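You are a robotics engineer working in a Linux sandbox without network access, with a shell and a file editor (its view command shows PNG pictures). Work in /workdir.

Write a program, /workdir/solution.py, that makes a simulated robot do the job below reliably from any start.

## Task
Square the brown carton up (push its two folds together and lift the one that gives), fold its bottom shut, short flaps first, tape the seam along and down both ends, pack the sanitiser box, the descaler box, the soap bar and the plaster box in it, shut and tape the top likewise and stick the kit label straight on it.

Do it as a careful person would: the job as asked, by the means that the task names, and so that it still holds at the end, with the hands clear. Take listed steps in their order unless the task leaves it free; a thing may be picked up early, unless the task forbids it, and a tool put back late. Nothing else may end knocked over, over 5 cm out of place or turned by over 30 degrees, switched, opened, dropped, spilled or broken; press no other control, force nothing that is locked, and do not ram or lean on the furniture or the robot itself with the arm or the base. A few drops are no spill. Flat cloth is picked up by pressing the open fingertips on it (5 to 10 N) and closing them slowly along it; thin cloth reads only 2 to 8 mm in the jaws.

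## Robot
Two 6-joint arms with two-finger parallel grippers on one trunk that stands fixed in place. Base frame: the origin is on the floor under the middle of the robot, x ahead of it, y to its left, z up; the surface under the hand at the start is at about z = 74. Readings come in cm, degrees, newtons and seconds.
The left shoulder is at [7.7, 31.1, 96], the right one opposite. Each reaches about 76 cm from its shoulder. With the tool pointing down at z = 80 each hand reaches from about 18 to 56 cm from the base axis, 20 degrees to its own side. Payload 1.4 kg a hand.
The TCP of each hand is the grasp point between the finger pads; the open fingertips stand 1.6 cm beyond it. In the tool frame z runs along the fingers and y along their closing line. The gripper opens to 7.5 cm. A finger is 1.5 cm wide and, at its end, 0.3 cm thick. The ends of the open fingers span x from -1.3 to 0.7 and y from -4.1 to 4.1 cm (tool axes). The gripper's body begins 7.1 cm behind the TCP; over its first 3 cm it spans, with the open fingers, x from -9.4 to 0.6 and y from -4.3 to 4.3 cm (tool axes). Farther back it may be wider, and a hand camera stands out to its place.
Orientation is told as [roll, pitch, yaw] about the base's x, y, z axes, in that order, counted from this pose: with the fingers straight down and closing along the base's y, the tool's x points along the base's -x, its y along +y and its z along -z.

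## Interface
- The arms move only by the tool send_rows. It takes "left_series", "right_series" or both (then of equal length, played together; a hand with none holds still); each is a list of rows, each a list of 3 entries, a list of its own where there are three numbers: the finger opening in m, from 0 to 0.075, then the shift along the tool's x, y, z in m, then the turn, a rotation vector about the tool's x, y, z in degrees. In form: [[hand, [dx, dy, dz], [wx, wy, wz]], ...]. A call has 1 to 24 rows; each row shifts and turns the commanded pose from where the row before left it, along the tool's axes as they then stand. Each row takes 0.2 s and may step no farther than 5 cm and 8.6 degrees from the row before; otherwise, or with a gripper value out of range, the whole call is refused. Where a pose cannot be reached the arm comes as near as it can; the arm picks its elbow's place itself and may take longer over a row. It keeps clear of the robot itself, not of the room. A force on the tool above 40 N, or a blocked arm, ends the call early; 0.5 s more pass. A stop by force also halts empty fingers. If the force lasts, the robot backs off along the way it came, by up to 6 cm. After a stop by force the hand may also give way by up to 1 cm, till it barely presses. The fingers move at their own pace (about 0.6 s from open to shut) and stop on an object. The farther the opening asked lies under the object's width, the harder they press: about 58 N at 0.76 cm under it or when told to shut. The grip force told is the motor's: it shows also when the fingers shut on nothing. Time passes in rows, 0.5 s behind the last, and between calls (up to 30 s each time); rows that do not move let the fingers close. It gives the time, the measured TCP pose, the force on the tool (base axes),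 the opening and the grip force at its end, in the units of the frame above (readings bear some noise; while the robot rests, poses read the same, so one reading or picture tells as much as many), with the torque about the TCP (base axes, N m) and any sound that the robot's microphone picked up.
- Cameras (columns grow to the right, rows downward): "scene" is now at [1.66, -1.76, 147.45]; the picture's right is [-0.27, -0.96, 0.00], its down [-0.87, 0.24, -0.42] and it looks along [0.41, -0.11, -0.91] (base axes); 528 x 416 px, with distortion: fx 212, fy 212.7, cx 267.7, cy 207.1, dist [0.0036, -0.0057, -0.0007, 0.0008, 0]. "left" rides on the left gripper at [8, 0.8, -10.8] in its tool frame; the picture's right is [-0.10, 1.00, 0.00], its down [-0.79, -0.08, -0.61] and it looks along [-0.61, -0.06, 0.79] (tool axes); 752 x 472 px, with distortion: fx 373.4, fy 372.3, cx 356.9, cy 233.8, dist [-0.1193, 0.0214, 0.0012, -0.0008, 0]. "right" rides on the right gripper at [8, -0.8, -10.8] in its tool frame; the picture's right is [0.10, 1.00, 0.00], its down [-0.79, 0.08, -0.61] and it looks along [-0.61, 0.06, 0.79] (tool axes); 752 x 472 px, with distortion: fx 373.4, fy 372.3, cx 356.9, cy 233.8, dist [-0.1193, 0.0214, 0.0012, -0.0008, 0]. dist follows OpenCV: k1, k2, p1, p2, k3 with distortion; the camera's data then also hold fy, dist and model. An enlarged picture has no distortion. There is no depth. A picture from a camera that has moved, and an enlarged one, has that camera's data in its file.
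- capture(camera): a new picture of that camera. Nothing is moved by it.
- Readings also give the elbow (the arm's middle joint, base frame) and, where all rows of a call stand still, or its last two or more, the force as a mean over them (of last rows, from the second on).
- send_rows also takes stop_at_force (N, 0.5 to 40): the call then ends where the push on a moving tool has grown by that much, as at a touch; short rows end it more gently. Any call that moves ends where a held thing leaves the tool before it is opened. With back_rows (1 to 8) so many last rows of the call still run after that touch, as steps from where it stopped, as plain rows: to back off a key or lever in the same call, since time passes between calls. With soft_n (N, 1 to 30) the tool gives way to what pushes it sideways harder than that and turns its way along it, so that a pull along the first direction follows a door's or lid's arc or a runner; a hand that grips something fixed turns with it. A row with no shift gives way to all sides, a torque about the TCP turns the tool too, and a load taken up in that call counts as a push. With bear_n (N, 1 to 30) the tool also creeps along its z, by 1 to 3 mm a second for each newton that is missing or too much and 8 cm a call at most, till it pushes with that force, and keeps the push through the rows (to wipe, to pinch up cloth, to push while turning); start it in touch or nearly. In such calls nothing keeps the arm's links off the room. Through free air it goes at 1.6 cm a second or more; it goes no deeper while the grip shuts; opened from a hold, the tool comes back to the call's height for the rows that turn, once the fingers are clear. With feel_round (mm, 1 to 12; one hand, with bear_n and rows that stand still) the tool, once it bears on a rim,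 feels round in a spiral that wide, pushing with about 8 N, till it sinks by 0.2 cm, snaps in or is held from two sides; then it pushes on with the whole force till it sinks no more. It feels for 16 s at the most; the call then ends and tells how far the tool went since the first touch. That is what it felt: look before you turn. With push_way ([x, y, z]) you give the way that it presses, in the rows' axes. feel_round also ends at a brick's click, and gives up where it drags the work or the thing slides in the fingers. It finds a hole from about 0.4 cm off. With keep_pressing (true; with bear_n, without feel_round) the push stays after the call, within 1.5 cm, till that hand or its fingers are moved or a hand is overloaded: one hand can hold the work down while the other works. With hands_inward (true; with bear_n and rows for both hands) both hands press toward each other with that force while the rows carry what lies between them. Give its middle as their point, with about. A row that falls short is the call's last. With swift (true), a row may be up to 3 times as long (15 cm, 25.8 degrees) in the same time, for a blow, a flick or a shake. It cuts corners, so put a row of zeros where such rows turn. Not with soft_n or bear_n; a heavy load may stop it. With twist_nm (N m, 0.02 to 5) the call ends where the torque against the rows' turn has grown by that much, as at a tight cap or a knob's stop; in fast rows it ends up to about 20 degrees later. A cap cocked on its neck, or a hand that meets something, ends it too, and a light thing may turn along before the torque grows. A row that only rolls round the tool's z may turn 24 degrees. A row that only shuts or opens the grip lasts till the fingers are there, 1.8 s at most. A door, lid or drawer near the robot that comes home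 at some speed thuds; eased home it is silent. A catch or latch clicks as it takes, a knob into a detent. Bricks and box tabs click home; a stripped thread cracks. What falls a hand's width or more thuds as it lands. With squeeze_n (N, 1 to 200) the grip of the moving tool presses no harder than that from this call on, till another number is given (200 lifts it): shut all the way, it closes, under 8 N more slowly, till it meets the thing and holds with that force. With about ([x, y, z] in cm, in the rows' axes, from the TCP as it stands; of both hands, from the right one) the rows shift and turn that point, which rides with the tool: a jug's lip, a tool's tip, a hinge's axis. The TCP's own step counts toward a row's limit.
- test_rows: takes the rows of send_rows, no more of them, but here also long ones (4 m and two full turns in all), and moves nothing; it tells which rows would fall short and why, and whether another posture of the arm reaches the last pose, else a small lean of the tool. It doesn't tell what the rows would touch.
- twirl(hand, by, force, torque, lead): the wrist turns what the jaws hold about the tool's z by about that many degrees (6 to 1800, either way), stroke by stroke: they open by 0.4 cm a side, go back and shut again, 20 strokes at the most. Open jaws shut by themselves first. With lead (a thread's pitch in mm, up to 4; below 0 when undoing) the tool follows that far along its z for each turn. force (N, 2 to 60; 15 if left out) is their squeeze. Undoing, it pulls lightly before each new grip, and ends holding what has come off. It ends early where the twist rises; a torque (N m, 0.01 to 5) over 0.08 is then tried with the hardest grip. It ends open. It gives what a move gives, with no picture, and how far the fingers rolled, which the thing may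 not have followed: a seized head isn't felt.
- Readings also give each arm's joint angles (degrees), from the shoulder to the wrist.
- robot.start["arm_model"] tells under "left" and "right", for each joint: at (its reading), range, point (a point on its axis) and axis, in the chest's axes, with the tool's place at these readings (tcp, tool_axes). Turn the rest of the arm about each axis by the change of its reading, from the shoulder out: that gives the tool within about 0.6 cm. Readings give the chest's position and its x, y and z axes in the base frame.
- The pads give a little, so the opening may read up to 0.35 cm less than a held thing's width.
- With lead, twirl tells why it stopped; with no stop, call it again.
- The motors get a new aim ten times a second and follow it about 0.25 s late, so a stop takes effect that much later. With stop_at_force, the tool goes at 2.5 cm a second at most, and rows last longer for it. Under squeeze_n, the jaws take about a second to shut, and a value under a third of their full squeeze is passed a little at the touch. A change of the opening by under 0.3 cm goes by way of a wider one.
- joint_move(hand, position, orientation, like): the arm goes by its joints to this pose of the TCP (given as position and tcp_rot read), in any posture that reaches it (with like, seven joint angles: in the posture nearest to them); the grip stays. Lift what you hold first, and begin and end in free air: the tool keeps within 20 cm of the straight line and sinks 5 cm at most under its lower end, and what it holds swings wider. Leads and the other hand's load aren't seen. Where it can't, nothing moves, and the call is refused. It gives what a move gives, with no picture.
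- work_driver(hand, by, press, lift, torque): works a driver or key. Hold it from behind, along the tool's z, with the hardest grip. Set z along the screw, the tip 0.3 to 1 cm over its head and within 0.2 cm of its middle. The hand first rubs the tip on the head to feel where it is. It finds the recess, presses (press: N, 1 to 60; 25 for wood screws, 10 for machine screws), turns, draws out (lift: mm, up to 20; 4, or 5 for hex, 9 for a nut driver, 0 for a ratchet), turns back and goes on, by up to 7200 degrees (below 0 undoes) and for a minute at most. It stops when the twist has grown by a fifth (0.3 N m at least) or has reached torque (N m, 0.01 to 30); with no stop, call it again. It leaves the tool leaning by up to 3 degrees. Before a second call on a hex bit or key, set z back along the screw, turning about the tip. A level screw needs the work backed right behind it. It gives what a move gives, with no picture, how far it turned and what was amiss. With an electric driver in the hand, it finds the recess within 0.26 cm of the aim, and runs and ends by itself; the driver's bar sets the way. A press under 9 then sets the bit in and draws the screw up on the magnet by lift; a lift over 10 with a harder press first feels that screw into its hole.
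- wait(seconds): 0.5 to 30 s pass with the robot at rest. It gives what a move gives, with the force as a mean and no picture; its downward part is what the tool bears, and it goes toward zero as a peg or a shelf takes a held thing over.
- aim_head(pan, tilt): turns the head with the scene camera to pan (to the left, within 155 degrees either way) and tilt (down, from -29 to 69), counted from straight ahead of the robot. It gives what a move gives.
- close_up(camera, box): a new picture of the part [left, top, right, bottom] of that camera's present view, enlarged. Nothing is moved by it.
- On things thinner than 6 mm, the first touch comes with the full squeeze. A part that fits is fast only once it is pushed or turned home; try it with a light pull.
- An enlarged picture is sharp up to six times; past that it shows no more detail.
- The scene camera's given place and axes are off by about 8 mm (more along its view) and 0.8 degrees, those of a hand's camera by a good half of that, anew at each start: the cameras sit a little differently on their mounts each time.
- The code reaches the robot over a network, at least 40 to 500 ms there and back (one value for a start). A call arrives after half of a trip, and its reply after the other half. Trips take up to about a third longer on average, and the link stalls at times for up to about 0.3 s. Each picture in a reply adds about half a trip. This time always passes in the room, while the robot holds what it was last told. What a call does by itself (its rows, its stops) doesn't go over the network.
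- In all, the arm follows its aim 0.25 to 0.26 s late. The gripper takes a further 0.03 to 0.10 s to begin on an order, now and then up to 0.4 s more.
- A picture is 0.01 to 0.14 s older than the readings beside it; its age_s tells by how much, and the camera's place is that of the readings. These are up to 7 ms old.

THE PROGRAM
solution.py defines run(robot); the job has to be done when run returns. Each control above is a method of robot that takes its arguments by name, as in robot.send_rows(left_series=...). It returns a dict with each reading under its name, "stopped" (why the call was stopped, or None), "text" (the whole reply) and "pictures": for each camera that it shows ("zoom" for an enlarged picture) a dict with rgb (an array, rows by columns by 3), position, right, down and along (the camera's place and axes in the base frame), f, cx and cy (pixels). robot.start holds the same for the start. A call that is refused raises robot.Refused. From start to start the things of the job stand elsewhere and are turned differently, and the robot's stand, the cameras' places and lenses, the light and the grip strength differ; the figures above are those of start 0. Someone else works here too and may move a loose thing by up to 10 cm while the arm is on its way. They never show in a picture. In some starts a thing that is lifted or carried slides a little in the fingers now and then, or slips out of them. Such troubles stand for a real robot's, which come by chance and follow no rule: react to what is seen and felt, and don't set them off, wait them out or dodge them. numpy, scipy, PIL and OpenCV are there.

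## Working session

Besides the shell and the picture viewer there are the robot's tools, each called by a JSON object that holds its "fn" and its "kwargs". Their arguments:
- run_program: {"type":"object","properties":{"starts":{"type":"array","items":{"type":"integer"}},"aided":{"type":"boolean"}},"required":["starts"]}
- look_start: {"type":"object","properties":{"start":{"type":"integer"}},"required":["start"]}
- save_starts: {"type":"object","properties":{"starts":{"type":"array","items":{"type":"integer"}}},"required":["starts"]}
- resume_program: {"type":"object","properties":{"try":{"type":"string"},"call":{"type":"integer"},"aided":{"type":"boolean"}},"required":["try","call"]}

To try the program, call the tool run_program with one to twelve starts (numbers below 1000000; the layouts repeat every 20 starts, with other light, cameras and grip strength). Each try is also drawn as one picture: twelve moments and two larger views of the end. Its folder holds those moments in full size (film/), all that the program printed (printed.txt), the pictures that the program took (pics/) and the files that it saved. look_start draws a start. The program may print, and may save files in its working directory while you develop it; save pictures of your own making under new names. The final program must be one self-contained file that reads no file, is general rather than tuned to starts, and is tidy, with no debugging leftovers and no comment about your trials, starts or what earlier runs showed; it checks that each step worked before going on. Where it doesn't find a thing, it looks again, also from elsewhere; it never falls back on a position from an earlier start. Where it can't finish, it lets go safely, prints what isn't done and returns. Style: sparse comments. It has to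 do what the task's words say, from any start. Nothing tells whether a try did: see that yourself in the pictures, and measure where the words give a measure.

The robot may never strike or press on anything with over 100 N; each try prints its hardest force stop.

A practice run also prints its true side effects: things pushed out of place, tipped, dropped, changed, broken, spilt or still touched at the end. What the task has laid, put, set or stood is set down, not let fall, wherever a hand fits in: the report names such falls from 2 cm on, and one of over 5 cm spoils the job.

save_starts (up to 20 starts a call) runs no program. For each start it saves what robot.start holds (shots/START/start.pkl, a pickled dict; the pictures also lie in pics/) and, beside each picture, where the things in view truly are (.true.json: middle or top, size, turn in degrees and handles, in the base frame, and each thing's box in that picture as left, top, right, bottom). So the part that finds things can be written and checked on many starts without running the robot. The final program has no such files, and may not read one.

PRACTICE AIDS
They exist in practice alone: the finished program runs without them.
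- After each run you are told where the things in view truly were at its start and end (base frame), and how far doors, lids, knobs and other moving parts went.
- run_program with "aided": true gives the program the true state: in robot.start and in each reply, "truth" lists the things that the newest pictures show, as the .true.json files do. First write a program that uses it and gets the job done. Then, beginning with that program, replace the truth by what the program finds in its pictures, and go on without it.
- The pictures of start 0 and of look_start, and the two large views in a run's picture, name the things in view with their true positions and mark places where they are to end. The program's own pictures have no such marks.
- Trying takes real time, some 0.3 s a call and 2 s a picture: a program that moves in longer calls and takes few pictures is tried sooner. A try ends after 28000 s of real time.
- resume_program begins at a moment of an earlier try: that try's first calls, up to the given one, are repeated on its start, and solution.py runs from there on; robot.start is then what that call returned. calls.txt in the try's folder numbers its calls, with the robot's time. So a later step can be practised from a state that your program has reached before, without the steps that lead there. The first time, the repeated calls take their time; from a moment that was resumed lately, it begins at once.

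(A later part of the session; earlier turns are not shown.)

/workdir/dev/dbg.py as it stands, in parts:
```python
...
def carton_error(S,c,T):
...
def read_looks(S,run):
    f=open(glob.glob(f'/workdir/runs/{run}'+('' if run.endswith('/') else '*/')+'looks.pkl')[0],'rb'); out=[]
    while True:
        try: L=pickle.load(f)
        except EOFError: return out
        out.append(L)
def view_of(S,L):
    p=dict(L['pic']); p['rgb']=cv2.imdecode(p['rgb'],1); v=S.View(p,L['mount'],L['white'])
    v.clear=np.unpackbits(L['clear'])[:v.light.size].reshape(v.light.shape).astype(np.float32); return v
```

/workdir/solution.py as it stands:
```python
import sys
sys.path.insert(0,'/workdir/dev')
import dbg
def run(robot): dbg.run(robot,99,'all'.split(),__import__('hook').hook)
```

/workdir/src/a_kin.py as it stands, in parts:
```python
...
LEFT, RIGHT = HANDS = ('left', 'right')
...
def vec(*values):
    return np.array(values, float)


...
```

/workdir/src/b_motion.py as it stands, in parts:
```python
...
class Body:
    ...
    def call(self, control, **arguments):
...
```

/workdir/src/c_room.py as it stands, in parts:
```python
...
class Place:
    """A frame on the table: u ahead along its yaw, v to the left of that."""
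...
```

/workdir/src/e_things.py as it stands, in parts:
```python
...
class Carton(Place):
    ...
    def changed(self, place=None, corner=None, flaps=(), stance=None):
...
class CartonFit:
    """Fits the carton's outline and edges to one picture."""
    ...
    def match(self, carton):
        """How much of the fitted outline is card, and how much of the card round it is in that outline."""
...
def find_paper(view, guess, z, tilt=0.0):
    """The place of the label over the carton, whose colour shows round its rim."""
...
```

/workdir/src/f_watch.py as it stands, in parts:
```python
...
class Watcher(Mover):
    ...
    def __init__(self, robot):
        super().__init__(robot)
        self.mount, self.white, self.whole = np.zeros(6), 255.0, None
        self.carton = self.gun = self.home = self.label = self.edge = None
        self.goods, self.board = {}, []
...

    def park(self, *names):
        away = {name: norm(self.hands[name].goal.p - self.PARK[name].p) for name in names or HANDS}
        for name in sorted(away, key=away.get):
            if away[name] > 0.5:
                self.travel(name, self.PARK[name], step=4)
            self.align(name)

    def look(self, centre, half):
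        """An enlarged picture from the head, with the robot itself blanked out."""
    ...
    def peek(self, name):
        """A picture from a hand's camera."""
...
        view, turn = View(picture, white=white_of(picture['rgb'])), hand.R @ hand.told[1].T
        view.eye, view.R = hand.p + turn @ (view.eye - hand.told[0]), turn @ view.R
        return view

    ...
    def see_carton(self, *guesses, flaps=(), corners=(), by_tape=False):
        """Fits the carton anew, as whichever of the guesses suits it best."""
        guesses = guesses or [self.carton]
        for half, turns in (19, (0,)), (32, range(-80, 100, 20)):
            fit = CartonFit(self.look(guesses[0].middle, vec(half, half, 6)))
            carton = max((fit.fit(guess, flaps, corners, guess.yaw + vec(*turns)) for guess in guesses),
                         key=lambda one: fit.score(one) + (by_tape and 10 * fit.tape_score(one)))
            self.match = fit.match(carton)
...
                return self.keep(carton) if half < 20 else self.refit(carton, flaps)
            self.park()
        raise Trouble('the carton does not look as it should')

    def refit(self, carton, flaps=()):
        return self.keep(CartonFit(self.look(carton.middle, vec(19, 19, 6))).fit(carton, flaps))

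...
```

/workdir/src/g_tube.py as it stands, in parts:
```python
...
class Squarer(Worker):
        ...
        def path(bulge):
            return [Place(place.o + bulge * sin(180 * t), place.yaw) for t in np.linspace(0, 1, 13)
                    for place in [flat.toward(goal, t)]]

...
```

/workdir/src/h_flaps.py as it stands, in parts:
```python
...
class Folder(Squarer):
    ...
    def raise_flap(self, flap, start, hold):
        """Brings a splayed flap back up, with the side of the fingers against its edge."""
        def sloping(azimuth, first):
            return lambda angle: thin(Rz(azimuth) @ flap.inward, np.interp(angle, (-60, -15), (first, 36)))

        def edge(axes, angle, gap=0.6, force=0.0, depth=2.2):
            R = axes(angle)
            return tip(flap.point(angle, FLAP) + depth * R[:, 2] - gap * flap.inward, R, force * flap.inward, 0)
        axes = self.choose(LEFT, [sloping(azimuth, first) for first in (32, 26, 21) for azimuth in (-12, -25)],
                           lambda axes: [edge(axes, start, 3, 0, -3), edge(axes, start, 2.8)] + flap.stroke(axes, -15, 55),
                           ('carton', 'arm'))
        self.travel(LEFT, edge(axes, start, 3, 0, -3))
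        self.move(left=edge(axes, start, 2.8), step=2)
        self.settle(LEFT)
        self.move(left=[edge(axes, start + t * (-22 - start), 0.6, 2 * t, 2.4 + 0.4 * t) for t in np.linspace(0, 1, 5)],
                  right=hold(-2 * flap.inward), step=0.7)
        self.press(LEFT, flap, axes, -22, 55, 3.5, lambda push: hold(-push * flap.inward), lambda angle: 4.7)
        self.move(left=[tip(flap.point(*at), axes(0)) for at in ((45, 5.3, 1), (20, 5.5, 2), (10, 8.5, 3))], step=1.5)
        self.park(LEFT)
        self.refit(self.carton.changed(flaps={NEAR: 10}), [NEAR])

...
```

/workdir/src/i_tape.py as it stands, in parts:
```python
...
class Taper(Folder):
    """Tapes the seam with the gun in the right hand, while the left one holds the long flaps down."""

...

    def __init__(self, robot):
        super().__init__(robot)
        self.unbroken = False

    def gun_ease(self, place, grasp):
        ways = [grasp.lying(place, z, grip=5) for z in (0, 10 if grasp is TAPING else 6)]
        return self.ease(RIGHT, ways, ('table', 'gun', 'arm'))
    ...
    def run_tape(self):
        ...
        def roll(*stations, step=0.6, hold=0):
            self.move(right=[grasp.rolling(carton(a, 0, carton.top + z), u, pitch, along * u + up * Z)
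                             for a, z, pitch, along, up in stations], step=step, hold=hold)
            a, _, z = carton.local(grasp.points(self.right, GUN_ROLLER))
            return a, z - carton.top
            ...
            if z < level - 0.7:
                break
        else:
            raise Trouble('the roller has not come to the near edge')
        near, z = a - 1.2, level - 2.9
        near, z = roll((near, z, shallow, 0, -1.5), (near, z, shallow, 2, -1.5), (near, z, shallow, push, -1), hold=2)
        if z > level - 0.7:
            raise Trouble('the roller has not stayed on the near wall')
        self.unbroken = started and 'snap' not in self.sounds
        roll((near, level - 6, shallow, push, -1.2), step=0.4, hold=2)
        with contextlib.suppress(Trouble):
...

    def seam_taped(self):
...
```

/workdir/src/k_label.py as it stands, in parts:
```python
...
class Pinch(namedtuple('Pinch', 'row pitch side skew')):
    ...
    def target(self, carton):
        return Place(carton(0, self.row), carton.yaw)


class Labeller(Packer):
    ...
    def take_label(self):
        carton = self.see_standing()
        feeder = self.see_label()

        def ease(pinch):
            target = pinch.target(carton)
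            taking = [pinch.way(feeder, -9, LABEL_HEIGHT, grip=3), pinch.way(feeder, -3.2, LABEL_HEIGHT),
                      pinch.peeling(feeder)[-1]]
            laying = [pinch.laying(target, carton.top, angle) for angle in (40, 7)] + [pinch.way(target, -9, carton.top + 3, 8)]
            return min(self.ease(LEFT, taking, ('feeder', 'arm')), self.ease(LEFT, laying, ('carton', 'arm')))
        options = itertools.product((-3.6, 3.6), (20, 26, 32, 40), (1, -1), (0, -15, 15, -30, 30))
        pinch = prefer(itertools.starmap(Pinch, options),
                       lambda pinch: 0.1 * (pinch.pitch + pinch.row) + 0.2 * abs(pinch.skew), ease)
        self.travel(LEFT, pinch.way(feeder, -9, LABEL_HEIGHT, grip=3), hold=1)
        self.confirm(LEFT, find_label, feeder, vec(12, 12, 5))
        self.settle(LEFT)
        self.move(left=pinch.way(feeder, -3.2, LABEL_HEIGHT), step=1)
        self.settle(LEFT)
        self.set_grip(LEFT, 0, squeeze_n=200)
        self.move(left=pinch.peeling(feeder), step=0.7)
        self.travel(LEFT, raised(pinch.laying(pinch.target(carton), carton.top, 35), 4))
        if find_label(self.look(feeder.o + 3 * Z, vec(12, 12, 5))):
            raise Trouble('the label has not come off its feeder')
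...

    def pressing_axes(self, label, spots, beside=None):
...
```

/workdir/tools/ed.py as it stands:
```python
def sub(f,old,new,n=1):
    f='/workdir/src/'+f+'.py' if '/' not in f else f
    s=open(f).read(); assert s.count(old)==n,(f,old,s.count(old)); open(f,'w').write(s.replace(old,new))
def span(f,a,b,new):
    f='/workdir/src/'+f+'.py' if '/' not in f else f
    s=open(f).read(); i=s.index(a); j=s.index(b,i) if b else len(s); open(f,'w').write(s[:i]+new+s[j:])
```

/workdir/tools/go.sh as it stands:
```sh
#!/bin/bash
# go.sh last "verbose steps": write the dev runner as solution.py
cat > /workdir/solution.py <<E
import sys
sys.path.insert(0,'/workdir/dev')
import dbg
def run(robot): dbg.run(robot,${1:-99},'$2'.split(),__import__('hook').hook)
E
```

```bash
cd /workdir; cat > /tmp/e.py <<'E'
from ed import *
sub('src/h_flaps.py',"""        self.refit(self.carton.changed(flaps={NEAR: 10}), [NEAR])""","""        self.park(LEFT)
        self.refit(self.carton.changed(flaps={NEAR: 10}), [NEAR])""")
sub('src/i_tape.py',"STEEP, SHALLOW, PUSH = 70, 44, 7.5","STEEP, SHALLOW, CUTTING, PUSH = 70, 42, 54, 7.5")
sub('src/i_tape.py',"""        roll((near, level - 6, shallow, push, -1.2), step=0.4, hold=2)
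        self.unbroken = started and 'snap' not in self.sounds
        with contextlib.suppress(Trouble):
            roll((near, level - 6, shallow + 10, push, -1.2), hold=1)
        roll((near - 2, level - 5, shallow + 6, 0, 0), (near - 3, 5, 60, 0, 0), step=1)""","""        self.unbroken = started and 'snap' not in self.sounds
        roll((near, level - 6, shallow, push, -1.2), step=0.4, hold=2)
        with contextlib.suppress(Trouble):
            roll((near, level - 6, self.CUTTING, push, -1.2), hold=1)
        roll((near - 2, level - 5, self.CUTTING - 4, 0, 0), (near - 3, 5, 60, 0, 0), step=1)""")
sub('src/f_watch.py',"        self.match = 1.0\n","        self.match, self.least_match = 1.0, 0.86\n        self.frames = {name: picture['rgb'].shape[1::-1] for name, picture in robot.start['pictures'].items()}\n")
sub('src/f_watch.py',"if self.match > 0.86:","if self.match > self.least_match:")
sub('src/f_watch.py',"""        hand, (height, width) = self.hands[name], self.robot.start['pictures'][name]['rgb'].shape[:2]
        picture = self.call('close_up', camera=name, box=[0, 0, width, height])['pictures']['zoom']""","""        hand, picture = self.hands[name], self.call('close_up', camera=name, box=[0, 0, *self.frames[name]])['pictures']['zoom']""")
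sub('src/k_label.py',"        self.look(target(0, 0, top), vec(9, 9, 4))\n","",2)
sub('src/k_label.py',"        self.pinch = pinch\n","        # From here on the label may hide some of the card.\n        self.pinch, self.least_match = pinch, 0.72\n")
E
PYTHONPATH=tools python /tmp/e.py; cat > /tmp/a.py <<'E'
import sys; sys.path.insert(0,'/workdir/tools')
from looks import *
Ls=dbg.read_looks(S,'116_start55/')
for k in (49,50):
    L=Ls[k-1]; v=dbg.view_of(S,L); fit=CartonFit(v); c=fit.fit(L['carton'],(),(),L['carton'].yaw+vec(0)); print(fit.match(c),dbg.carton_error(S,c,L['T']))
    tg=Place(c(0,-3.6),c.yaw); p=find_paper(v,tg,TABLE+c.top); t=L['T']['kit label']; print(p and (p.o,p.yaw),t['centre'],t['yaw']+90,t)
E
python /tmp/a.py; cat src/a_kin.py | head -30; cat src/d_sight.py | grep -v '^$'
```

```text
0.8321678235262738 (array([-0.3, -0.1, -0. ]), 0.0, 88.4, [90, 90, 90, 90])
(array([ 42.3, -21.1,  74. ]), -23.58958450227866) [42.1, -21.0, 84.5] -24.0 {'name': 'kit label', 'centre': [42.1, -21.0, 84.5], 'size': [6.0, 9.0, 0.0], 'yaw': -114.0, 'tilt': 0, 'foot_top_z': [84.4, 84.5]}
0.8222406854958874 (array([-0.3, -0.1, -0. ]), -0.1, 88.4, [90, 90, 90, 90])
(array([ 42.3, -21.1,  74. ]), -23.327479023915004) [42.1, -21.0, 84.5] -24.0 {'name': 'kit label', 'centre': [42.1, -21.0, 84.5], 'size': [6.0, 9.0, 0.0], 'yaw': -114.0, 'tilt': 0, 'foot_top_z': [84.4, 84.5]}
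import contextlib
import itertools
import re
from collections import namedtuple

import cv2
import numpy as np
from scipy import ndimage, optimize
from scipy.spatial import distance
from scipy.spatial.transform import Rotation

LEFT, RIGHT = HANDS = ('left', 'right')
OTHER = {LEFT: RIGHT, RIGHT: LEFT}
X, Y, Z = np.eye(3)
ZERO = np.zeros(3)
DOWN = np.diag([-1.0, 1.0, -1.0])


class Trouble(Exception):
    """A step did not work."""


def vec(*values):
    return np.array(values, float)


def unit(v):
    return np.asarray(v, float) / np.linalg.norm(v)


# ---------------------------------------------------------------- pictures
# hue, its spread, least and most saturation, and a chroma that is enough under a highlight
CARD, TAPE, SLATE = (31, 13, 0.24, 0.58, 9), (29, 13, 0.58, 2, 9), (220, 40, 0.075, 0.5, 9)
RED, GREEN = (0, 14, 0.45, 2, 0.13), (140, 30, 0.33, 2, 0.1)
BLUE, ORANGE = (222, 22, 0.45, 2, 0.12), (24, 11, 0.56, 2, 0.36)
GREY = 0.42
def step(x, width):
    return np.clip(0.5 + x / width, 0, 1)
def cuboid(centre, R, half):
    return centre + np.array([(i, j, k) for i in (-1, 1) for j in (-1, 1) for k in (-1, 1)]) * half @ R.T
def climb(score, start, steps, rounds=2):
    """The nearby values with the highest score."""
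    best = np.array(start, float)
    for k in range(rounds):
        simplex = best + np.vstack([0 * best, np.diag(steps) * (-0.5) ** k])
        best = optimize.minimize(lambda x: -score(x), best, method='Nelder-Mead',
                                 options={'initial_simplex': simplex, 'maxfev': 45 * len(best), 'xatol': 0.03,
                                          'fatol': np.inf}).x
    return best
def white_of(rgb):
    """The colour that grey has in a picture of a mostly grey room."""
    pixels = np.asarray(rgb, float).reshape(-1, 3)
    pixels = pixels[(pixels.min(axis=1) > 40) & (pixels.max(axis=1) < 245)]
    light = pixels.mean(axis=1, keepdims=True)
    return np.median(pixels / light, axis=0) * np.median(light) / GREY
class View:
    """A picture, with its colour cast taken out and its camera's pose corrected for the mount."""
    def __init__(self, picture, mount=np.zeros(6), white=255.0):
        self.picture = picture
        self.rgb = cv2.GaussianBlur((np.asarray(picture['rgb']) / white).astype(np.float32), (0, 0), 0.7)
        self.hue, self.saturation, self.value = cv2.split(cv2.cvtColor(self.rgb, cv2.COLOR_RGB2HSV))
        self.light = np.log(self.rgb.mean(axis=2) + 0.03)
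        self.clear = np.ones_like(self.light)
        self.size = vec(*self.light.shape[::-1])
        self.f, self.centre = picture['f'], vec(picture['cx'], picture['cy'])
        self.remount(mount)
    def remount(self, mount):
        axes = frame(vec(*self.picture['along']), vec(*self.picture['right']))
        self.eye, self.R = self.picture['position'] + axes @ mount[:3], axes @ rot(mount[3:])
        return self
    def project(self, points):
        local = (np.asarray(points, float) - self.eye) @ self.R
        return self.centre + self.f * local[..., :2] / np.maximum(local[..., 2:], 1)
    def scale(self, point):
        """Pixels for each cm at this point."""
        return self.f / max(1, (point - self.eye) @ self.R[:, 2])
    def lift(self, pixels, z):
        """The points at this height that are seen at these pixels."""
        rays = ((np.asarray(pixels, float) - self.centre) / self.f) @ self.R[:, :2].T + self.R[:, 2]
        return self.eye + rays * (z - self.eye[2]) / rays[..., 2:]
    def box(self, points):
        """The part of the picture round these points, in the picture's own shape."""
        pixels = self.project(points)
        low, high = pixels.min(axis=0), pixels.max(axis=0)
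        half = min(0.5, ((high - low) / self.size).max() / 2) * self.size
        middle = np.clip((low + high) / 2, half, self.size - half)
        return np.r_[middle - half, middle + half].round().astype(int).tolist()
    def tint(self, colour):
        hue, spread, least, most, chroma = colour
        strong = np.maximum(step(self.saturation - least, 0.08), step(self.saturation * self.value - chroma, 0.04))
        return (step(spread - abs(wrap(self.hue - hue)), 6) * strong * step(most - self.saturation, 0.08)
                * step(self.value - 0.07, 0.04)).astype(np.float32)
    def sample(self, image, points):
        pixels = self.project(points)
        return ndimage.map_coordinates(image, [pixels[..., 1], pixels[..., 0]], order=1)
    def cover(self, solids):
        """The pixels that these convex solids, each given by its corners, take up."""
        canvas = np.zeros(self.light.shape, np.uint8)
        for corners in solids:
            hull = cv2.convexHull(np.clip(16 * self.project(corners), -1e6, 1e6).round().astype(np.int32))
            cv2.fillConvexPoly(canvas, hull, 1, shift=4)
        return canvas
    def hide(self, solids=(), balls=()):
        canvas = self.cover(solids)
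        for ball in balls:
            cv2.circle(canvas, self.project(ball[:3]).astype(int).tolist(), int(ball[3] * self.scale(ball[:3])), 1, -1)
        self.clear[canvas > 0] = 0
    def total(self, image, solids):
        canvas = self.cover(solids)
        return cv2.mean(image, canvas)[0] * cv2.countNonZero(canvas)
    def share(self, mask, solids):
        """How much of what can be seen of these solids lies in the mask."""
        return self.total(mask * self.clear, solids) / max(1, self.total(self.clear, solids))
    def blobs(self, mask, z, join=0.5, thin=0.3):
        """The patches of a mask, largest first, each as its area in cm2 and its pixels."""
        scale = self.scale(self.lift(self.size / 2, z))
        mask = (mask * self.clear > 0.5).astype(np.uint8)
        for operation, width in (cv2.MORPH_CLOSE, join), (cv2.MORPH_OPEN, thin):
            kernel = cv2.getStructuringElement(cv2.MORPH_ELLIPSE, (int(width * scale) | 1,) * 2)
            mask = cv2.morphologyEx(mask, operation, kernel)
        _, labels, stats, centres = cv2.connectedComponentsWithStats(mask)
        return [(stats[k, 4] / self.scale(self.lift(centres[k], z)) ** 2, np.argwhere(labels == k)[:, ::-1])
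                for k in 1 + np.argsort(-stats[1:, 4])[:8]]
    def patch(self, pixels):
        """The mask of the hull of these pixels."""
        canvas = np.zeros_like(self.light)
        return cv2.fillConvexPoly(canvas, cv2.convexHull(pixels.astype(np.int32)), 1)
    def centred(self, solids_of, pose, pixels, z):
        """The pose (x, y, ...) shifted so that its solids lie over these pixels."""
        target = self.lift(pixels.mean(axis=0), z)
        pose = np.r_[target[:2], pose[2:]]
        moments = cv2.moments(self.cover(solids_of(pose)))
        if moments['m00']:
            pose[:2] += (target - self.lift(vec(moments['m10'], moments['m01']) / moments['m00'], z))[:2]
        return pose
    def edges(self):
        """A function that tells how clear an edge runs through points along given ways, from 0 to 1."""
        scale = self.scale(self.lift(self.size / 2, TABLE + 8))
        smooth = cv2.GaussianBlur(self.light, (0, 0), 0.08 * scale)
        gy, gx = (scale * g for g in np.gradient(smooth))
        tensor = [cv2.GaussianBlur(g, (0, 0), 0.16 * scale) for g in (gx * gx, gx * gy, gy * gy)]
        tensor = np.dstack(tensor + [self.clear])
        def strength(points, ways):
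            pixels = self.project(points)
            along = self.project(points + ways) - pixels
            length = np.linalg.norm(along, axis=1) + 1e-6
            c, s = along.T / length
            xx, xy, yy, clear = cv2.remap(tensor, pixels[None].astype(np.float32), None, cv2.INTER_LINEAR)[0].T
            across = np.sqrt(np.maximum(0, (xx - yy) * (s * s - c * c) - 4 * xy * s * c))
            return across / (across + 0.25), clear * length / scale
        return strength
```

```bash
cd /workdir; (python tools/dry.py 1 > /tmp/o1 2>&1 &) ; python tools/dry.py 4 2>&1 | cut -c1-400; sleep 3; cut -c1-400 /tmp/o1; tools/go.sh 99 all
```

```text
4 spot [ 42. -18.] -25 slides 1 (-3.6, 20, 1, 0) r10:40,-37 l0:41,4 r10:40,-37 r40:40,-37 r40:40,-37 17s
     shut_near_flap raise_flap BODY -1.5
1 spot [ 42. -27.] -31 slides 1 (-3.6, 40, -1, -15) l0:34,11 l-20:34,11 r-30:28,-37 18s
     pack take_good/travel l carton 0.1; pack take_good BODY -0.5; pack put_good/travel r carton -0.0; shut_near_flap raise_flap BODY -0.9
```

{"fn": "run_program", "kwargs": {"starts": [60,61,62,63,64,65,66,67,68,69,70,71], "aided": true}}

```text
start 60: the program ran to its end; ended at 1919 s after 929 calls; force stops 0; side effects: kit soap was dropped, not set down; soap bar was let fall 8 cm into its place; picture: runs/117_start60/film.png
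truly, at the start (base frame, cm): brown carton middle [42.5, -14.0, 74.2], turned -89.0 degrees; sanitiser box middle [44.4, 17.3, 76.6], turned -95.0 degrees; brown carton inside top [38.1, -14.0, 81.3], turned -89.0 degrees; descaler box middle [43.9, 5.3, 76.3], turned -90.0 degrees; soap bar middle [36.0, 17.6, 76.1], turned -95.0 degrees; plaster box middle [35.5, 5.7, 76.2], turned -90.0 degrees; kit label middle [56.8, 11.8, 81.5], turned -113.0 degrees; brown carton back bottom flap middle [34.1, -28.1, 75.1], turned to 0.0 degrees (shut 90.0, open 0.0); brown carton front bottom flap middle [33.9, -14.1, 74.2], turned to 0.0 degrees (shut 90.0, open 0.0); stores board middle [40.0, 11.5, 74.4], turned -93.0 degrees; brown carton left bottom flap middle [34.2, -11.1, 74.8], turned to 0.0 degrees (shut 90.0, open 0.0); brown carton back wall middle [42.8, -28.0, 75.1], turned to 178.0 degrees (shut 90.0, open 0.0); brown carton left wall middle [42.5, -11.0, 74.8], turned to 2.0 degrees (shut 90.0, open 0.0); brown carton back top flap middle [51.4, -27.8, 75.1], turned to 0.0 degrees (shut 90.0, open 0.0); brown carton front top flap middle [51.1, -13.8, 74.2], turned to 0.0 degrees (shut 90.0, open 0.0); brown carton left top flap middle [50.7, -10.8, 74.8], turned to 0.0 degrees (shut 90.0, open 0.0)
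truly, at the end (base frame, cm): brown carton middle [41.9, -23.9, 79.2], turned 150.0 degrees; sanitiser box middle [49.3, -15.6, 76.4], turned 148.0 degrees; brown carton inside top [45.5, -17.7, 74.8], turned 150.0 degrees; descaler box middle [45.9, -21.3, 76.1], turned 148.0 degrees; soap bar middle [47.7, -39.9, 75.3], turned 161.0 degrees; plaster box middle [41.9, -11.9, 76.1], turned 148.0 degrees; kit label middle [44.5, -20.9, 84.5], turned -120.0 degrees; brown carton front top flap middle [43.7, -20.9, 84.3], turned to 90.3 degrees (shut 90.0, open 0.0); red tape gun middle [46.9, -57.2, 76.9], turned -22.0 degrees; brown carton right top flap middle [39.8, -14.4, 83.9], turned to 90.0 degrees (shut 90.0, open 0.0); brown carton left top flap middle [51.3, -21.0, 83.9], turned to 90.0 degrees (shut 90.0, open 0.0); brown carton front bottom flap middle [43.7, -20.9, 74.2], turned to 90.0 degrees (shut 90.0, open 0.0); brown carton right wall middle [36.7, -12.6, 79.2], turned to 90.2 degrees (shut 90.0, open 0.0); brown carton back top flap middle [47.4, -14.6, 84.3], turned to 90.0 degrees (shut 90.0, open 0.0); brown carton left wall middle [54.4, -22.8, 79.2], turned to 90.2 degrees (shut 90.0, open 0.0)
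truly, parts that move: brown carton back bottom flap turns from 90 (shut) to 0 (open) degrees: 0 at the start, -45.2 to 90.3 on the way, 90 at the end; brown carton front bottom flap turns from 90 (shut) to 0 (open) degrees: 0 at the start, -8.6 to 90 on the way, 90 at the end; brown carton left bottom flap turns from 90 (shut) to 0 (open) degrees: 0 at the start, -0.3 to 142 on the way, 89.7 at the end; brown carton back wall turns from 90 (shut) to 0 (open) degrees: 178 at the start, 45 to 178 on the way, 89.8 at the end; brown carton left wall turns from 90 (shut) to 0 (open) degrees: 2 at the start, 2 to 135 on the way, 90.2 at the end; brown carton back top flap turns from 90 (shut) to 0 (open) degrees: 0 at the start, -16.2 to 90.3 on the way, 90 at the end; brown carton front top flap turns from 90 (shut) to 0 (open) degrees: 0 at the start, -0.3 to 90.3 on the way, 90.3 at the end; brown carton left top flap turns from 90 (shut) to 0 (open) degrees: 0 at the start, -0.8 to 141.1 on the way, 90 at the end
turn over, try 1: the carton has not turned over
pack, try 1: a move was stopped: stopped in row 8 (right hand): the held thing left the tool; the commanded pose is now the measured one
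pack, try 2: the soap bar cannot be brought in reach
pack, try 3: the soap bar cannot be brought in reach
shut far flap, try 1: a flap does not give

start 61: the program ran to its end; ended at 707 s after 331 calls; force stops 0; side effects: none; picture: runs/117_start61/film.png
truly, at the start (base frame, cm): brown carton middle [33.8, -28.3, 74.2], turned -73.0 degrees; sanitiser box middle [33.1, -8.1, 76.6], turned -180.0 degrees; brown carton inside top [29.6, -29.5, 81.3], turned -73.0 degrees; descaler box middle [21.1, -8.7, 76.3], turned -175.0 degrees; soap bar middle [32.7, 0.3, 76.1], turned -180.0 degrees; plaster box middle [20.7, -0.3, 76.2], turned -175.0 degrees; kit label middle [43.7, -1.6, 81.5], turned -97.0 degrees; brown carton front bottom flap middle [25.6, -30.7, 74.2], turned to 0.0 degrees (shut 90.0, open 0.0); brown carton left bottom flap middle [25.1, -27.7, 74.8], turned to 0.0 degrees (shut 90.0, open 0.0); brown carton back bottom flap middle [29.5, -44.1, 75.1], turned to 0.0 degrees (shut 90.0, open 0.0); brown carton left wall middle [33.0, -25.4, 74.8], turned to 2.0 degrees (shut 90.0, open 0.0); brown carton back wall middle [37.8, -41.7, 75.1], turned to 178.0 degrees (shut 90.0, open 0.0); brown carton front top flap middle [42.1, -25.8, 74.2], turned to 0.0 degrees (shut 90.0, open 0.0); brown carton left top flap middle [40.9, -23.0, 74.8], turned to 0.0 degrees (shut 90.0, open 0.0); brown carton back top flap middle [46.1, -39.2, 75.1], turned to 0.0 degrees (shut 90.0, open 0.0); red tape gun middle [33.8, -59.4, 76.9], turned 8.0 degrees
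truly, at the end (base frame, cm): brown carton middle [34.4, -27.9, 86.1], turned -30.0 degrees; sanitiser box middle [33.4, -3.4, 76.6], turned -168.0 degrees; brown carton inside top [38.1, -21.7, 90.6], turned -30.0 degrees; descaler box middle [21.9, -6.3, 76.3], turned -163.0 degrees; soap bar middle [31.4, 4.7, 76.1], turned -168.0 degrees; plaster box middle [19.8, 1.8, 76.2], turned -163.0 degrees; kit label middle [43.8, -1.5, 81.5], turned -97.0 degrees; brown carton front bottom flap middle [34.4, -28.0, 94.8], turned to -1.2 degrees (shut 90.0, open 0.0); brown carton left bottom flap middle [32.9, -21.7, 94.4], turned to 1.2 degrees (shut 90.0, open 0.0); brown carton right bottom flap middle [50.1, -32.1, 94.4], turned to 0.9 degrees (shut 90.0, open 0.0); red tape gun middle [33.8, -59.4, 76.9], turned 7.0 degrees; brown carton left wall middle [32.8, -21.6, 86.1], turned to 37.2 degrees (shut 90.0, open 0.0); brown carton front top flap middle [34.4, -27.9, 77.5], turned to -0.7 degrees (shut 90.0, open 0.0); brown carton right wall middle [50.2, -32.1, 86.1], turned to 37.2 degrees (shut 90.0, open 0.0); brown carton back bottom flap middle [49.1, -24.9, 94.6], turned to -19.5 degrees (shut 90.0, open 0.0); folded teal t-shirt middle [48.4, 57.8, 76.9], turned -89.0 degrees
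truly, parts that move: brown carton front bottom flap turns from 90 (shut) to 0 (open) degrees: 0 at the start, -1.8 to 0.7 on the way, -1.2 at the end; brown carton left bottom flap turns from 90 (shut) to 0 (open) degrees: 0 at the start, -0.2 to 3.9 on the way, 1.2 at the end; brown carton back bottom flap turns from 90 (shut) to 0 (open) degrees: 0 at the start, -41.5 to 0.5 on the way, -19.5 at the end; brown carton left wall turns from 90 (shut) to 0 (open) degrees: 2 at the start, 2 to 93.9 on the way, 37.2 at the end; brown carton back wall turns from 90 (shut) to 0 (open) degrees: 178 at the start, 86.2 to 178 on the way, 142.8 at the end; brown carton front top flap turns from 90 (shut) to 0 (open) degrees: 0 at the start, -1.6 to 1.6 on the way, -0.7 at the end; brown carton left top flap turns from 90 (shut) to 0 (open) degrees: 0 at the start, -1 to 0 on the way, -0.8 at the end; brown carton back top flap turns from 90 (shut) to 0 (open) degrees: 0 at the start, -1 to 0.9 on the way, 0.6 at the end
crack, try 1: the flap did not come up
true up, try 1: the left hand cannot reach [ 50. -25.  96.]
true up, try 2: the left hand cannot reach [ 51. -25.  96.]
true up, try 3: the left hand cannot reach [ 50. -25.  96.]
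shut near flap, try 1: the near flap stands too high
shut near flap, try 2: the near flap stands too high
shut near flap, try 3: the near flap stands too high

start 62: the program ran to its end; ended at 1927 s after 876 calls; force stops 1, the hardest at 40 N; side effects: none; picture: runs/117_start62/film.png
truly, at the start (base frame, cm): brown carton middle [46.9, -7.4, 74.2], turned -81.0 degrees; sanitiser box middle [36.3, 16.4, 76.6], turned 75.0 degrees; brown carton inside top [42.5, -8.2, 81.3], turned -81.0 degrees; descaler box middle [38.9, 28.1, 76.3], turned 80.0 degrees; soap bar middle [44.5, 14.5, 76.1], turned 75.0 degrees; plaster box middle [47.1, 26.2, 76.2], turned 80.0 degrees; kit label middle [57.5, 16.1, 81.5], turned -77.0 degrees; brown carton left bottom flap middle [38.2, -5.8, 74.8], turned to 0.0 degrees (shut 90.0, open 0.0); brown carton front bottom flap middle [38.3, -8.9, 74.2], turned to 0.0 degrees (shut 90.0, open 0.0); brown carton back bottom flap middle [40.6, -22.7, 75.1], turned to 0.0 degrees (shut 90.0, open 0.0); brown carton left wall middle [46.4, -4.5, 74.8], turned to 2.0 degrees (shut 90.0, open 0.0); stores board middle [41.7, 21.3, 74.4], turned 77.0 degrees; brown carton back wall middle [49.2, -21.3, 75.1], turned to 178.0 degrees (shut 90.0, open 0.0); brown carton left top flap middle [54.5, -3.1, 74.8], turned to 0.0 degrees (shut 90.0, open 0.0); brown carton front top flap middle [55.4, -6.0, 74.2], turned to 0.0 degrees (shut 90.0, open 0.0); brown carton back top flap middle [57.7, -19.8, 75.1], turned to 0.0 degrees (shut 90.0, open 0.0)
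truly, at the end (base frame, cm): brown carton middle [42.9, -26.2, 79.2], turned 162.0 degrees; sanitiser box middle [47.6, -16.3, 76.5], turned -20.0 degrees; brown carton inside top [45.0, -19.3, 74.9], turned 162.0 degrees; descaler box middle [45.2, -22.1, 78.5], turned -29.0 degrees; soap bar middle [38.3, -20.6, 76.1], turned -16.0 degrees; plaster box middle [39.9, -14.7, 76.2], turned -21.0 degrees; kit label middle [44.5, -22.3, 84.6], turned -105.0 degrees; brown carton front top flap middle [43.9, -22.9, 84.3], turned to 90.3 degrees (shut 90.0, open 0.0); red tape gun middle [47.2, -44.3, 76.9], turned 7.0 degrees; brown carton right top flap middle [38.5, -17.3, 84.0], turned to 90.0 degrees (shut 90.0, open 0.0); brown carton right wall middle [35.1, -16.2, 79.3], turned to 88.1 degrees (shut 90.0, open 0.0); brown carton left top flap middle [51.1, -21.5, 84.0], turned to 90.0 degrees (shut 90.0, open 0.0); brown carton back top flap middle [45.7, -15.9, 84.4], turned to 90.0 degrees (shut 90.0, open 0.0); brown carton front bottom flap middle [44.0, -22.8, 74.2], turned to 89.3 degrees (shut 90.0, open 0.0); stores board middle [41.7, 21.3, 74.4], turned 77.0 degrees; brown carton left wall middle [54.5, -22.4, 79.3], turned to 88.1 degrees (shut 90.0, open 0.0)
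truly, parts that move: brown carton left bottom flap turns from 90 (shut) to 0 (open) degrees: 0 at the start, 0 to 146.7 on the way, 89.6 at the end; brown carton front bottom flap turns from 90 (shut) to 0 (open) degrees: 0 at the start, -9.6 to 90.3 on the way, 89.3 at the end; brown carton back bottom flap turns from 90 (shut) to 0 (open) degrees: 0 at the start, -41.3 to 90.3 on the way, 89.3 at the end; brown carton left wall turns from 90 (shut) to 0 (open) degrees: 2 at the start, 2 to 135 on the way, 88.1 at the end; brown carton back wall turns from 90 (shut) to 0 (open) degrees: 178 at the start, 45 to 178 on the way, 91.9 at the end; brown carton left top flap turns from 90 (shut) to 0 (open) degrees: 0 at the start, -0.7 to 141.2 on the way, 90 at the end; brown carton front top flap turns from 90 (shut) to 0 (open) degrees: 0 at the start, -1.7 to 90.3 on the way, 90.3 at the end; brown carton back top flap turns from 90 (shut) to 0 (open) degrees: 0 at the start, -15.7 to 90.3 on the way, 90 at the end
pack, try 1: the carton has been moved

start 63: the program ran to its end; ended at 820 s after 399 calls; force stops 0; side effects: none; picture: runs/117_start63/film.png
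truly, at the start (base frame, cm): brown carton middle [54.0, -16.2, 74.2], turned -108.0 degrees; sanitiser box middle [43.9, 6.3, 76.6], turned 93.0 degrees; brown carton inside top [49.8, -14.8, 81.3], turned -108.0 degrees; descaler box middle [42.7, 18.3, 76.3], turned 98.0 degrees; soap bar middle [52.3, 7.1, 76.1], turned 93.0 degrees; plaster box middle [51.1, 19.1, 76.2], turned 98.0 degrees; kit label middle [63.2, 10.0, 81.5], turned -90.0 degrees; brown carton back bottom flap middle [41.5, -26.9, 75.1], turned to 0.0 degrees (shut 90.0, open 0.0); brown carton front bottom flap middle [45.8, -13.5, 74.2], turned to 0.0 degrees (shut 90.0, open 0.0); brown carton left bottom flap middle [47.1, -10.8, 74.8], turned to 0.0 degrees (shut 90.0, open 0.0); brown carton back wall middle [49.7, -29.5, 75.1], turned to 178.0 degrees (shut 90.0, open 0.0); brown carton left wall middle [54.9, -13.3, 74.8], turned to 2.0 degrees (shut 90.0, open 0.0); brown carton back top flap middle [57.9, -32.2, 75.1], turned to 0.0 degrees (shut 90.0, open 0.0); brown carton front top flap middle [62.2, -18.9, 74.2], turned to 0.0 degrees (shut 90.0, open 0.0); brown carton left top flap middle [62.8, -15.9, 74.8], turned to 0.0 degrees (shut 90.0, open 0.0); stores board middle [47.5, 12.7, 74.4], turned 96.0 degrees
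truly, at the end (base frame, cm): brown carton middle [41.1, -20.2, 86.5], turned 154.0 degrees; sanitiser box middle [43.9, 6.3, 76.6], turned 93.0 degrees; brown carton inside top [42.5, -17.1, 78.7], turned 154.0 degrees; descaler box middle [42.7, 18.3, 76.3], turned 98.0 degrees; soap bar middle [52.3, 7.1, 76.1], turned 93.0 degrees; plaster box middle [51.1, 19.1, 76.2], turned 98.0 degrees; kit label middle [63.2, 10.0, 81.5], turned -90.0 degrees; red tape gun middle [44.1, -50.6, 76.7], turned 132.0 degrees; brown carton front top flap middle [43.2, -15.8, 93.6], turned to -0.4 degrees (shut 90.0, open 0.0); brown carton front bottom flap middle [40.2, -21.9, 78.9], turned to 50.4 degrees (shut 90.0, open 0.0); brown carton left bottom flap middle [48.1, -20.1, 78.6], turned to 88.6 degrees (shut 90.0, open 0.0); brown carton right wall middle [34.1, -10.3, 82.4], turned to 87.2 degrees (shut 90.0, open 0.0); brown carton left wall middle [52.5, -19.1, 82.4], turned to 87.2 degrees (shut 90.0, open 0.0); brown carton right top flap middle [36.2, -6.1, 89.2], turned to 0.5 degrees (shut 90.0, open 0.0); brown carton left top flap middle [54.5, -14.9, 89.2], turned to -0.3 degrees (shut 90.0, open 0.0)
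truly, parts that move: brown carton back bottom flap turns from 90 (shut) to 0 (open) degrees: 0 at the start, -43.6 to 90.3 on the way, 59.2 at the end; brown carton front bottom flap turns from 90 (shut) to 0 (open) degrees: 0 at the start, -9 to 90.3 on the way, 50.4 at the end; brown carton left bottom flap turns from 90 (shut) to 0 (open) degrees: 0 at the start, 0 to 143.3 on the way, 88.6 at the end; brown carton back wall turns from 90 (shut) to 0 (open) degrees: 178 at the start, 45 to 178 on the way, 92.8 at the end; brown carton left wall turns from 90 (shut) to 0 (open) degrees: 2 at the start, 2 to 135 on the way, 87.2 at the end; brown carton back top flap turns from 90 (shut) to 0 (open) degrees: 0 at the start, -1.6 to 6.4 on the way, 0.8 at the end; brown carton front top flap turns from 90 (shut) to 0 (open) degrees: 0 at the start, -3.3 to 10.3 on the way, -0.4 at the end; brown carton left top flap turns from 90 (shut) to 0 (open) degrees: 0 at the start, -0.3 to 0 on the way, -0.3 at the end
tape, try 1: a move was stopped: stopped in row 18 (right hand): the held thing left the tool; the commanded pose is now the measured one
tape, try 2: the tape gun was not found
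tape, try 3: the tape gun was not found
turn over, try 1: the left hand cannot reach [53. -4. 89.]
turn over, try 2: the left hand cannot reach [55. -4. 89.]
turn over, try 3: the left hand cannot reach [54. -4. 89.]

start 64: the program ran to its end; ended at 2730 s after 1510 calls; force stops 0; side effects: none; picture: runs/117_start64/film.png
truly, at the start (base frame, cm): brown carton middle [51.8, -18.5, 74.2], turned -78.0 degrees; sanitiser box middle [48.2, 16.5, 76.6], turned -89.0 degrees; brown carton inside top [47.4, -19.4, 81.3], turned -78.0 degrees; descaler box middle [49.0, 4.5, 76.3], turned -84.0 degrees; soap bar middle [39.9, 15.9, 76.1], turned -89.0 degrees; plaster box middle [40.6, 4.0, 76.2], turned -84.0 degrees; kit label middle [60.7, 14.7, 81.5], turned -104.0 degrees; brown carton left bottom flap middle [43.1, -17.2, 74.8], turned to 0.0 degrees (shut 90.0, open 0.0); brown carton front bottom flap middle [43.3, -20.2, 74.2], turned to 0.0 degrees (shut 90.0, open 0.0); brown carton left wall middle [51.2, -15.6, 74.8], turned to 2.0 degrees (shut 90.0, open 0.0); brown carton back bottom flap middle [46.1, -33.9, 75.1], turned to 0.0 degrees (shut 90.0, open 0.0); brown carton back wall middle [54.6, -32.2, 75.1], turned to 178.0 degrees (shut 90.0, open 0.0); brown carton left top flap middle [59.2, -13.9, 74.8], turned to 0.0 degrees (shut 90.0, open 0.0); brown carton front top flap middle [60.2, -16.8, 74.2], turned to 0.0 degrees (shut 90.0, open 0.0); brown carton back top flap middle [63.0, -30.5, 75.1], turned to 0.0 degrees (shut 90.0, open 0.0); stores board middle [44.4, 10.2, 74.4], turned -86.0 degrees
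truly, at the end (base frame, cm): brown carton middle [42.1, -23.6, 79.2], turned 159.0 degrees; sanitiser box middle [39.0, -37.4, 78.6], turned -2.0 degrees; descaler box middle [43.0, -15.3, 76.1], turned 154.0 degrees; soap bar middle [48.7, 4.9, 76.1], turned -83.0 degrees; plaster box middle [40.1, -38.9, 75.4], turned -180.0 degrees; kit label middle [43.7, -20.2, 84.6], turned -112.0 degrees; brown carton front top flap middle [43.3, -20.3, 84.4], turned to 89.2 degrees (shut 90.0, open 0.0); brown carton right top flap middle [38.3, -14.3, 83.9], turned to 89.7 degrees (shut 90.0, open 0.0); red tape gun middle [51.2, -57.2, 76.9], turned -20.0 degrees; brown carton left top flap middle [50.6, -19.3, 83.8], turned to 92.6 degrees (shut 90.0, open 0.0); brown carton right wall middle [34.9, -13.2, 79.2], turned to 88.0 degrees (shut 90.0, open 0.0); brown carton back top flap middle [45.5, -13.4, 84.3], turned to 90.0 degrees (shut 90.0, open 0.0); brown carton left wall middle [53.9, -20.4, 79.2], turned to 88.0 degrees (shut 90.0, open 0.0)
truly, parts that move: brown carton left bottom flap turns from 90 (shut) to 0 (open) degrees: 0 at the start, 0 to 147.6 on the way, 89.7 at the end; brown carton front bottom flap turns from 90 (shut) to 0 (open) degrees: 0 at the start, -8.5 to 90.3 on the way, 90 at the end; brown carton left wall turns from 90 (shut) to 0 (open) degrees: 2 at the start, 2 to 135 on the way, 88 at the end; brown carton back bottom flap turns from 90 (shut) to 0 (open) degrees: 0 at the start, -49.8 to 90.3 on the way, 90 at the end; brown carton back wall turns from 90 (shut) to 0 (open) degrees: 178 at the start, 45 to 178 on the way, 92 at the end; brown carton left top flap turns from 90 (shut) to 0 (open) degrees: 0 at the start,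 -0.1 to 154.4 on the way, 92.6 at the end; brown carton front top flap turns from 90 (shut) to 0 (open) degrees: 0 at the start, -0.7 to 90.4 on the way, 89.2 at the end; brown carton back top flap turns from 90 (shut) to 0 (open) degrees: 0 at the start, -8.7 to 90.3 on the way, 90 at the end
pack, try 1: the sanitiser box cannot be brought in reach
pack, try 2: the thing to be taken has been moved
pack, try 3: the sanitiser box cannot be brought in reach
pack, try 1: the descaler box cannot be brought in reach
pack, try 1: the soap bar cannot be brought in reach
pack, try 2: the soap bar cannot be brought in reach
pack, try 3: the soap bar cannot be brought in reach
pack, try 1: the plaster box was not found
pack, try 2: the plaster box was not found
pack, try 3: the plaster box was not found

start 65: the program ran to its end; ended at 868 s after 389 calls; force stops 0; side effects: none; picture: runs/117_start65/film.png
truly, at the start (base frame, cm): brown carton middle [31.7, -20.2, 74.2], turned -91.0 degrees; sanitiser box middle [35.6, 24.3, 76.6], turned -90.0 degrees; brown carton inside top [27.3, -20.1, 81.3], turned -91.0 degrees; descaler box middle [36.1, 12.3, 76.3], turned -85.0 degrees; soap bar middle [27.2, 23.9, 76.1], turned -90.0 degrees; plaster box middle [27.7, 11.9, 76.2], turned -85.0 degrees; kit label middle [50.1, 8.5, 81.5], turned -104.0 degrees; brown carton left wall middle [31.8, -17.2, 74.8], turned to 2.0 degrees (shut 90.0, open 0.0); brown carton left top flap middle [40.1, -17.4, 74.8], turned to 0.0 degrees (shut 90.0, open 0.0); brown carton front top flap middle [40.4, -20.4, 74.2], turned to 0.0 degrees (shut 90.0, open 0.0); stores board middle [31.7, 18.1, 74.4], turned -87.0 degrees; brown carton left bottom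 flap middle [23.6, -17.0, 74.8], turned to 0.0 degrees (shut 90.0, open 0.0); brown carton front bottom flap middle [23.1, -20.0, 74.2], turned to 0.0 degrees (shut 90.0, open 0.0); brown carton back wall middle [31.4, -34.2, 75.1], turned to 178.0 degrees (shut 90.0, open 0.0); brown carton back top flap middle [40.0, -34.4, 75.1], turned to 0.0 degrees (shut 90.0, open 0.0); label feeder middle [53.8, 7.6, 77.7], turned -104.0 degrees
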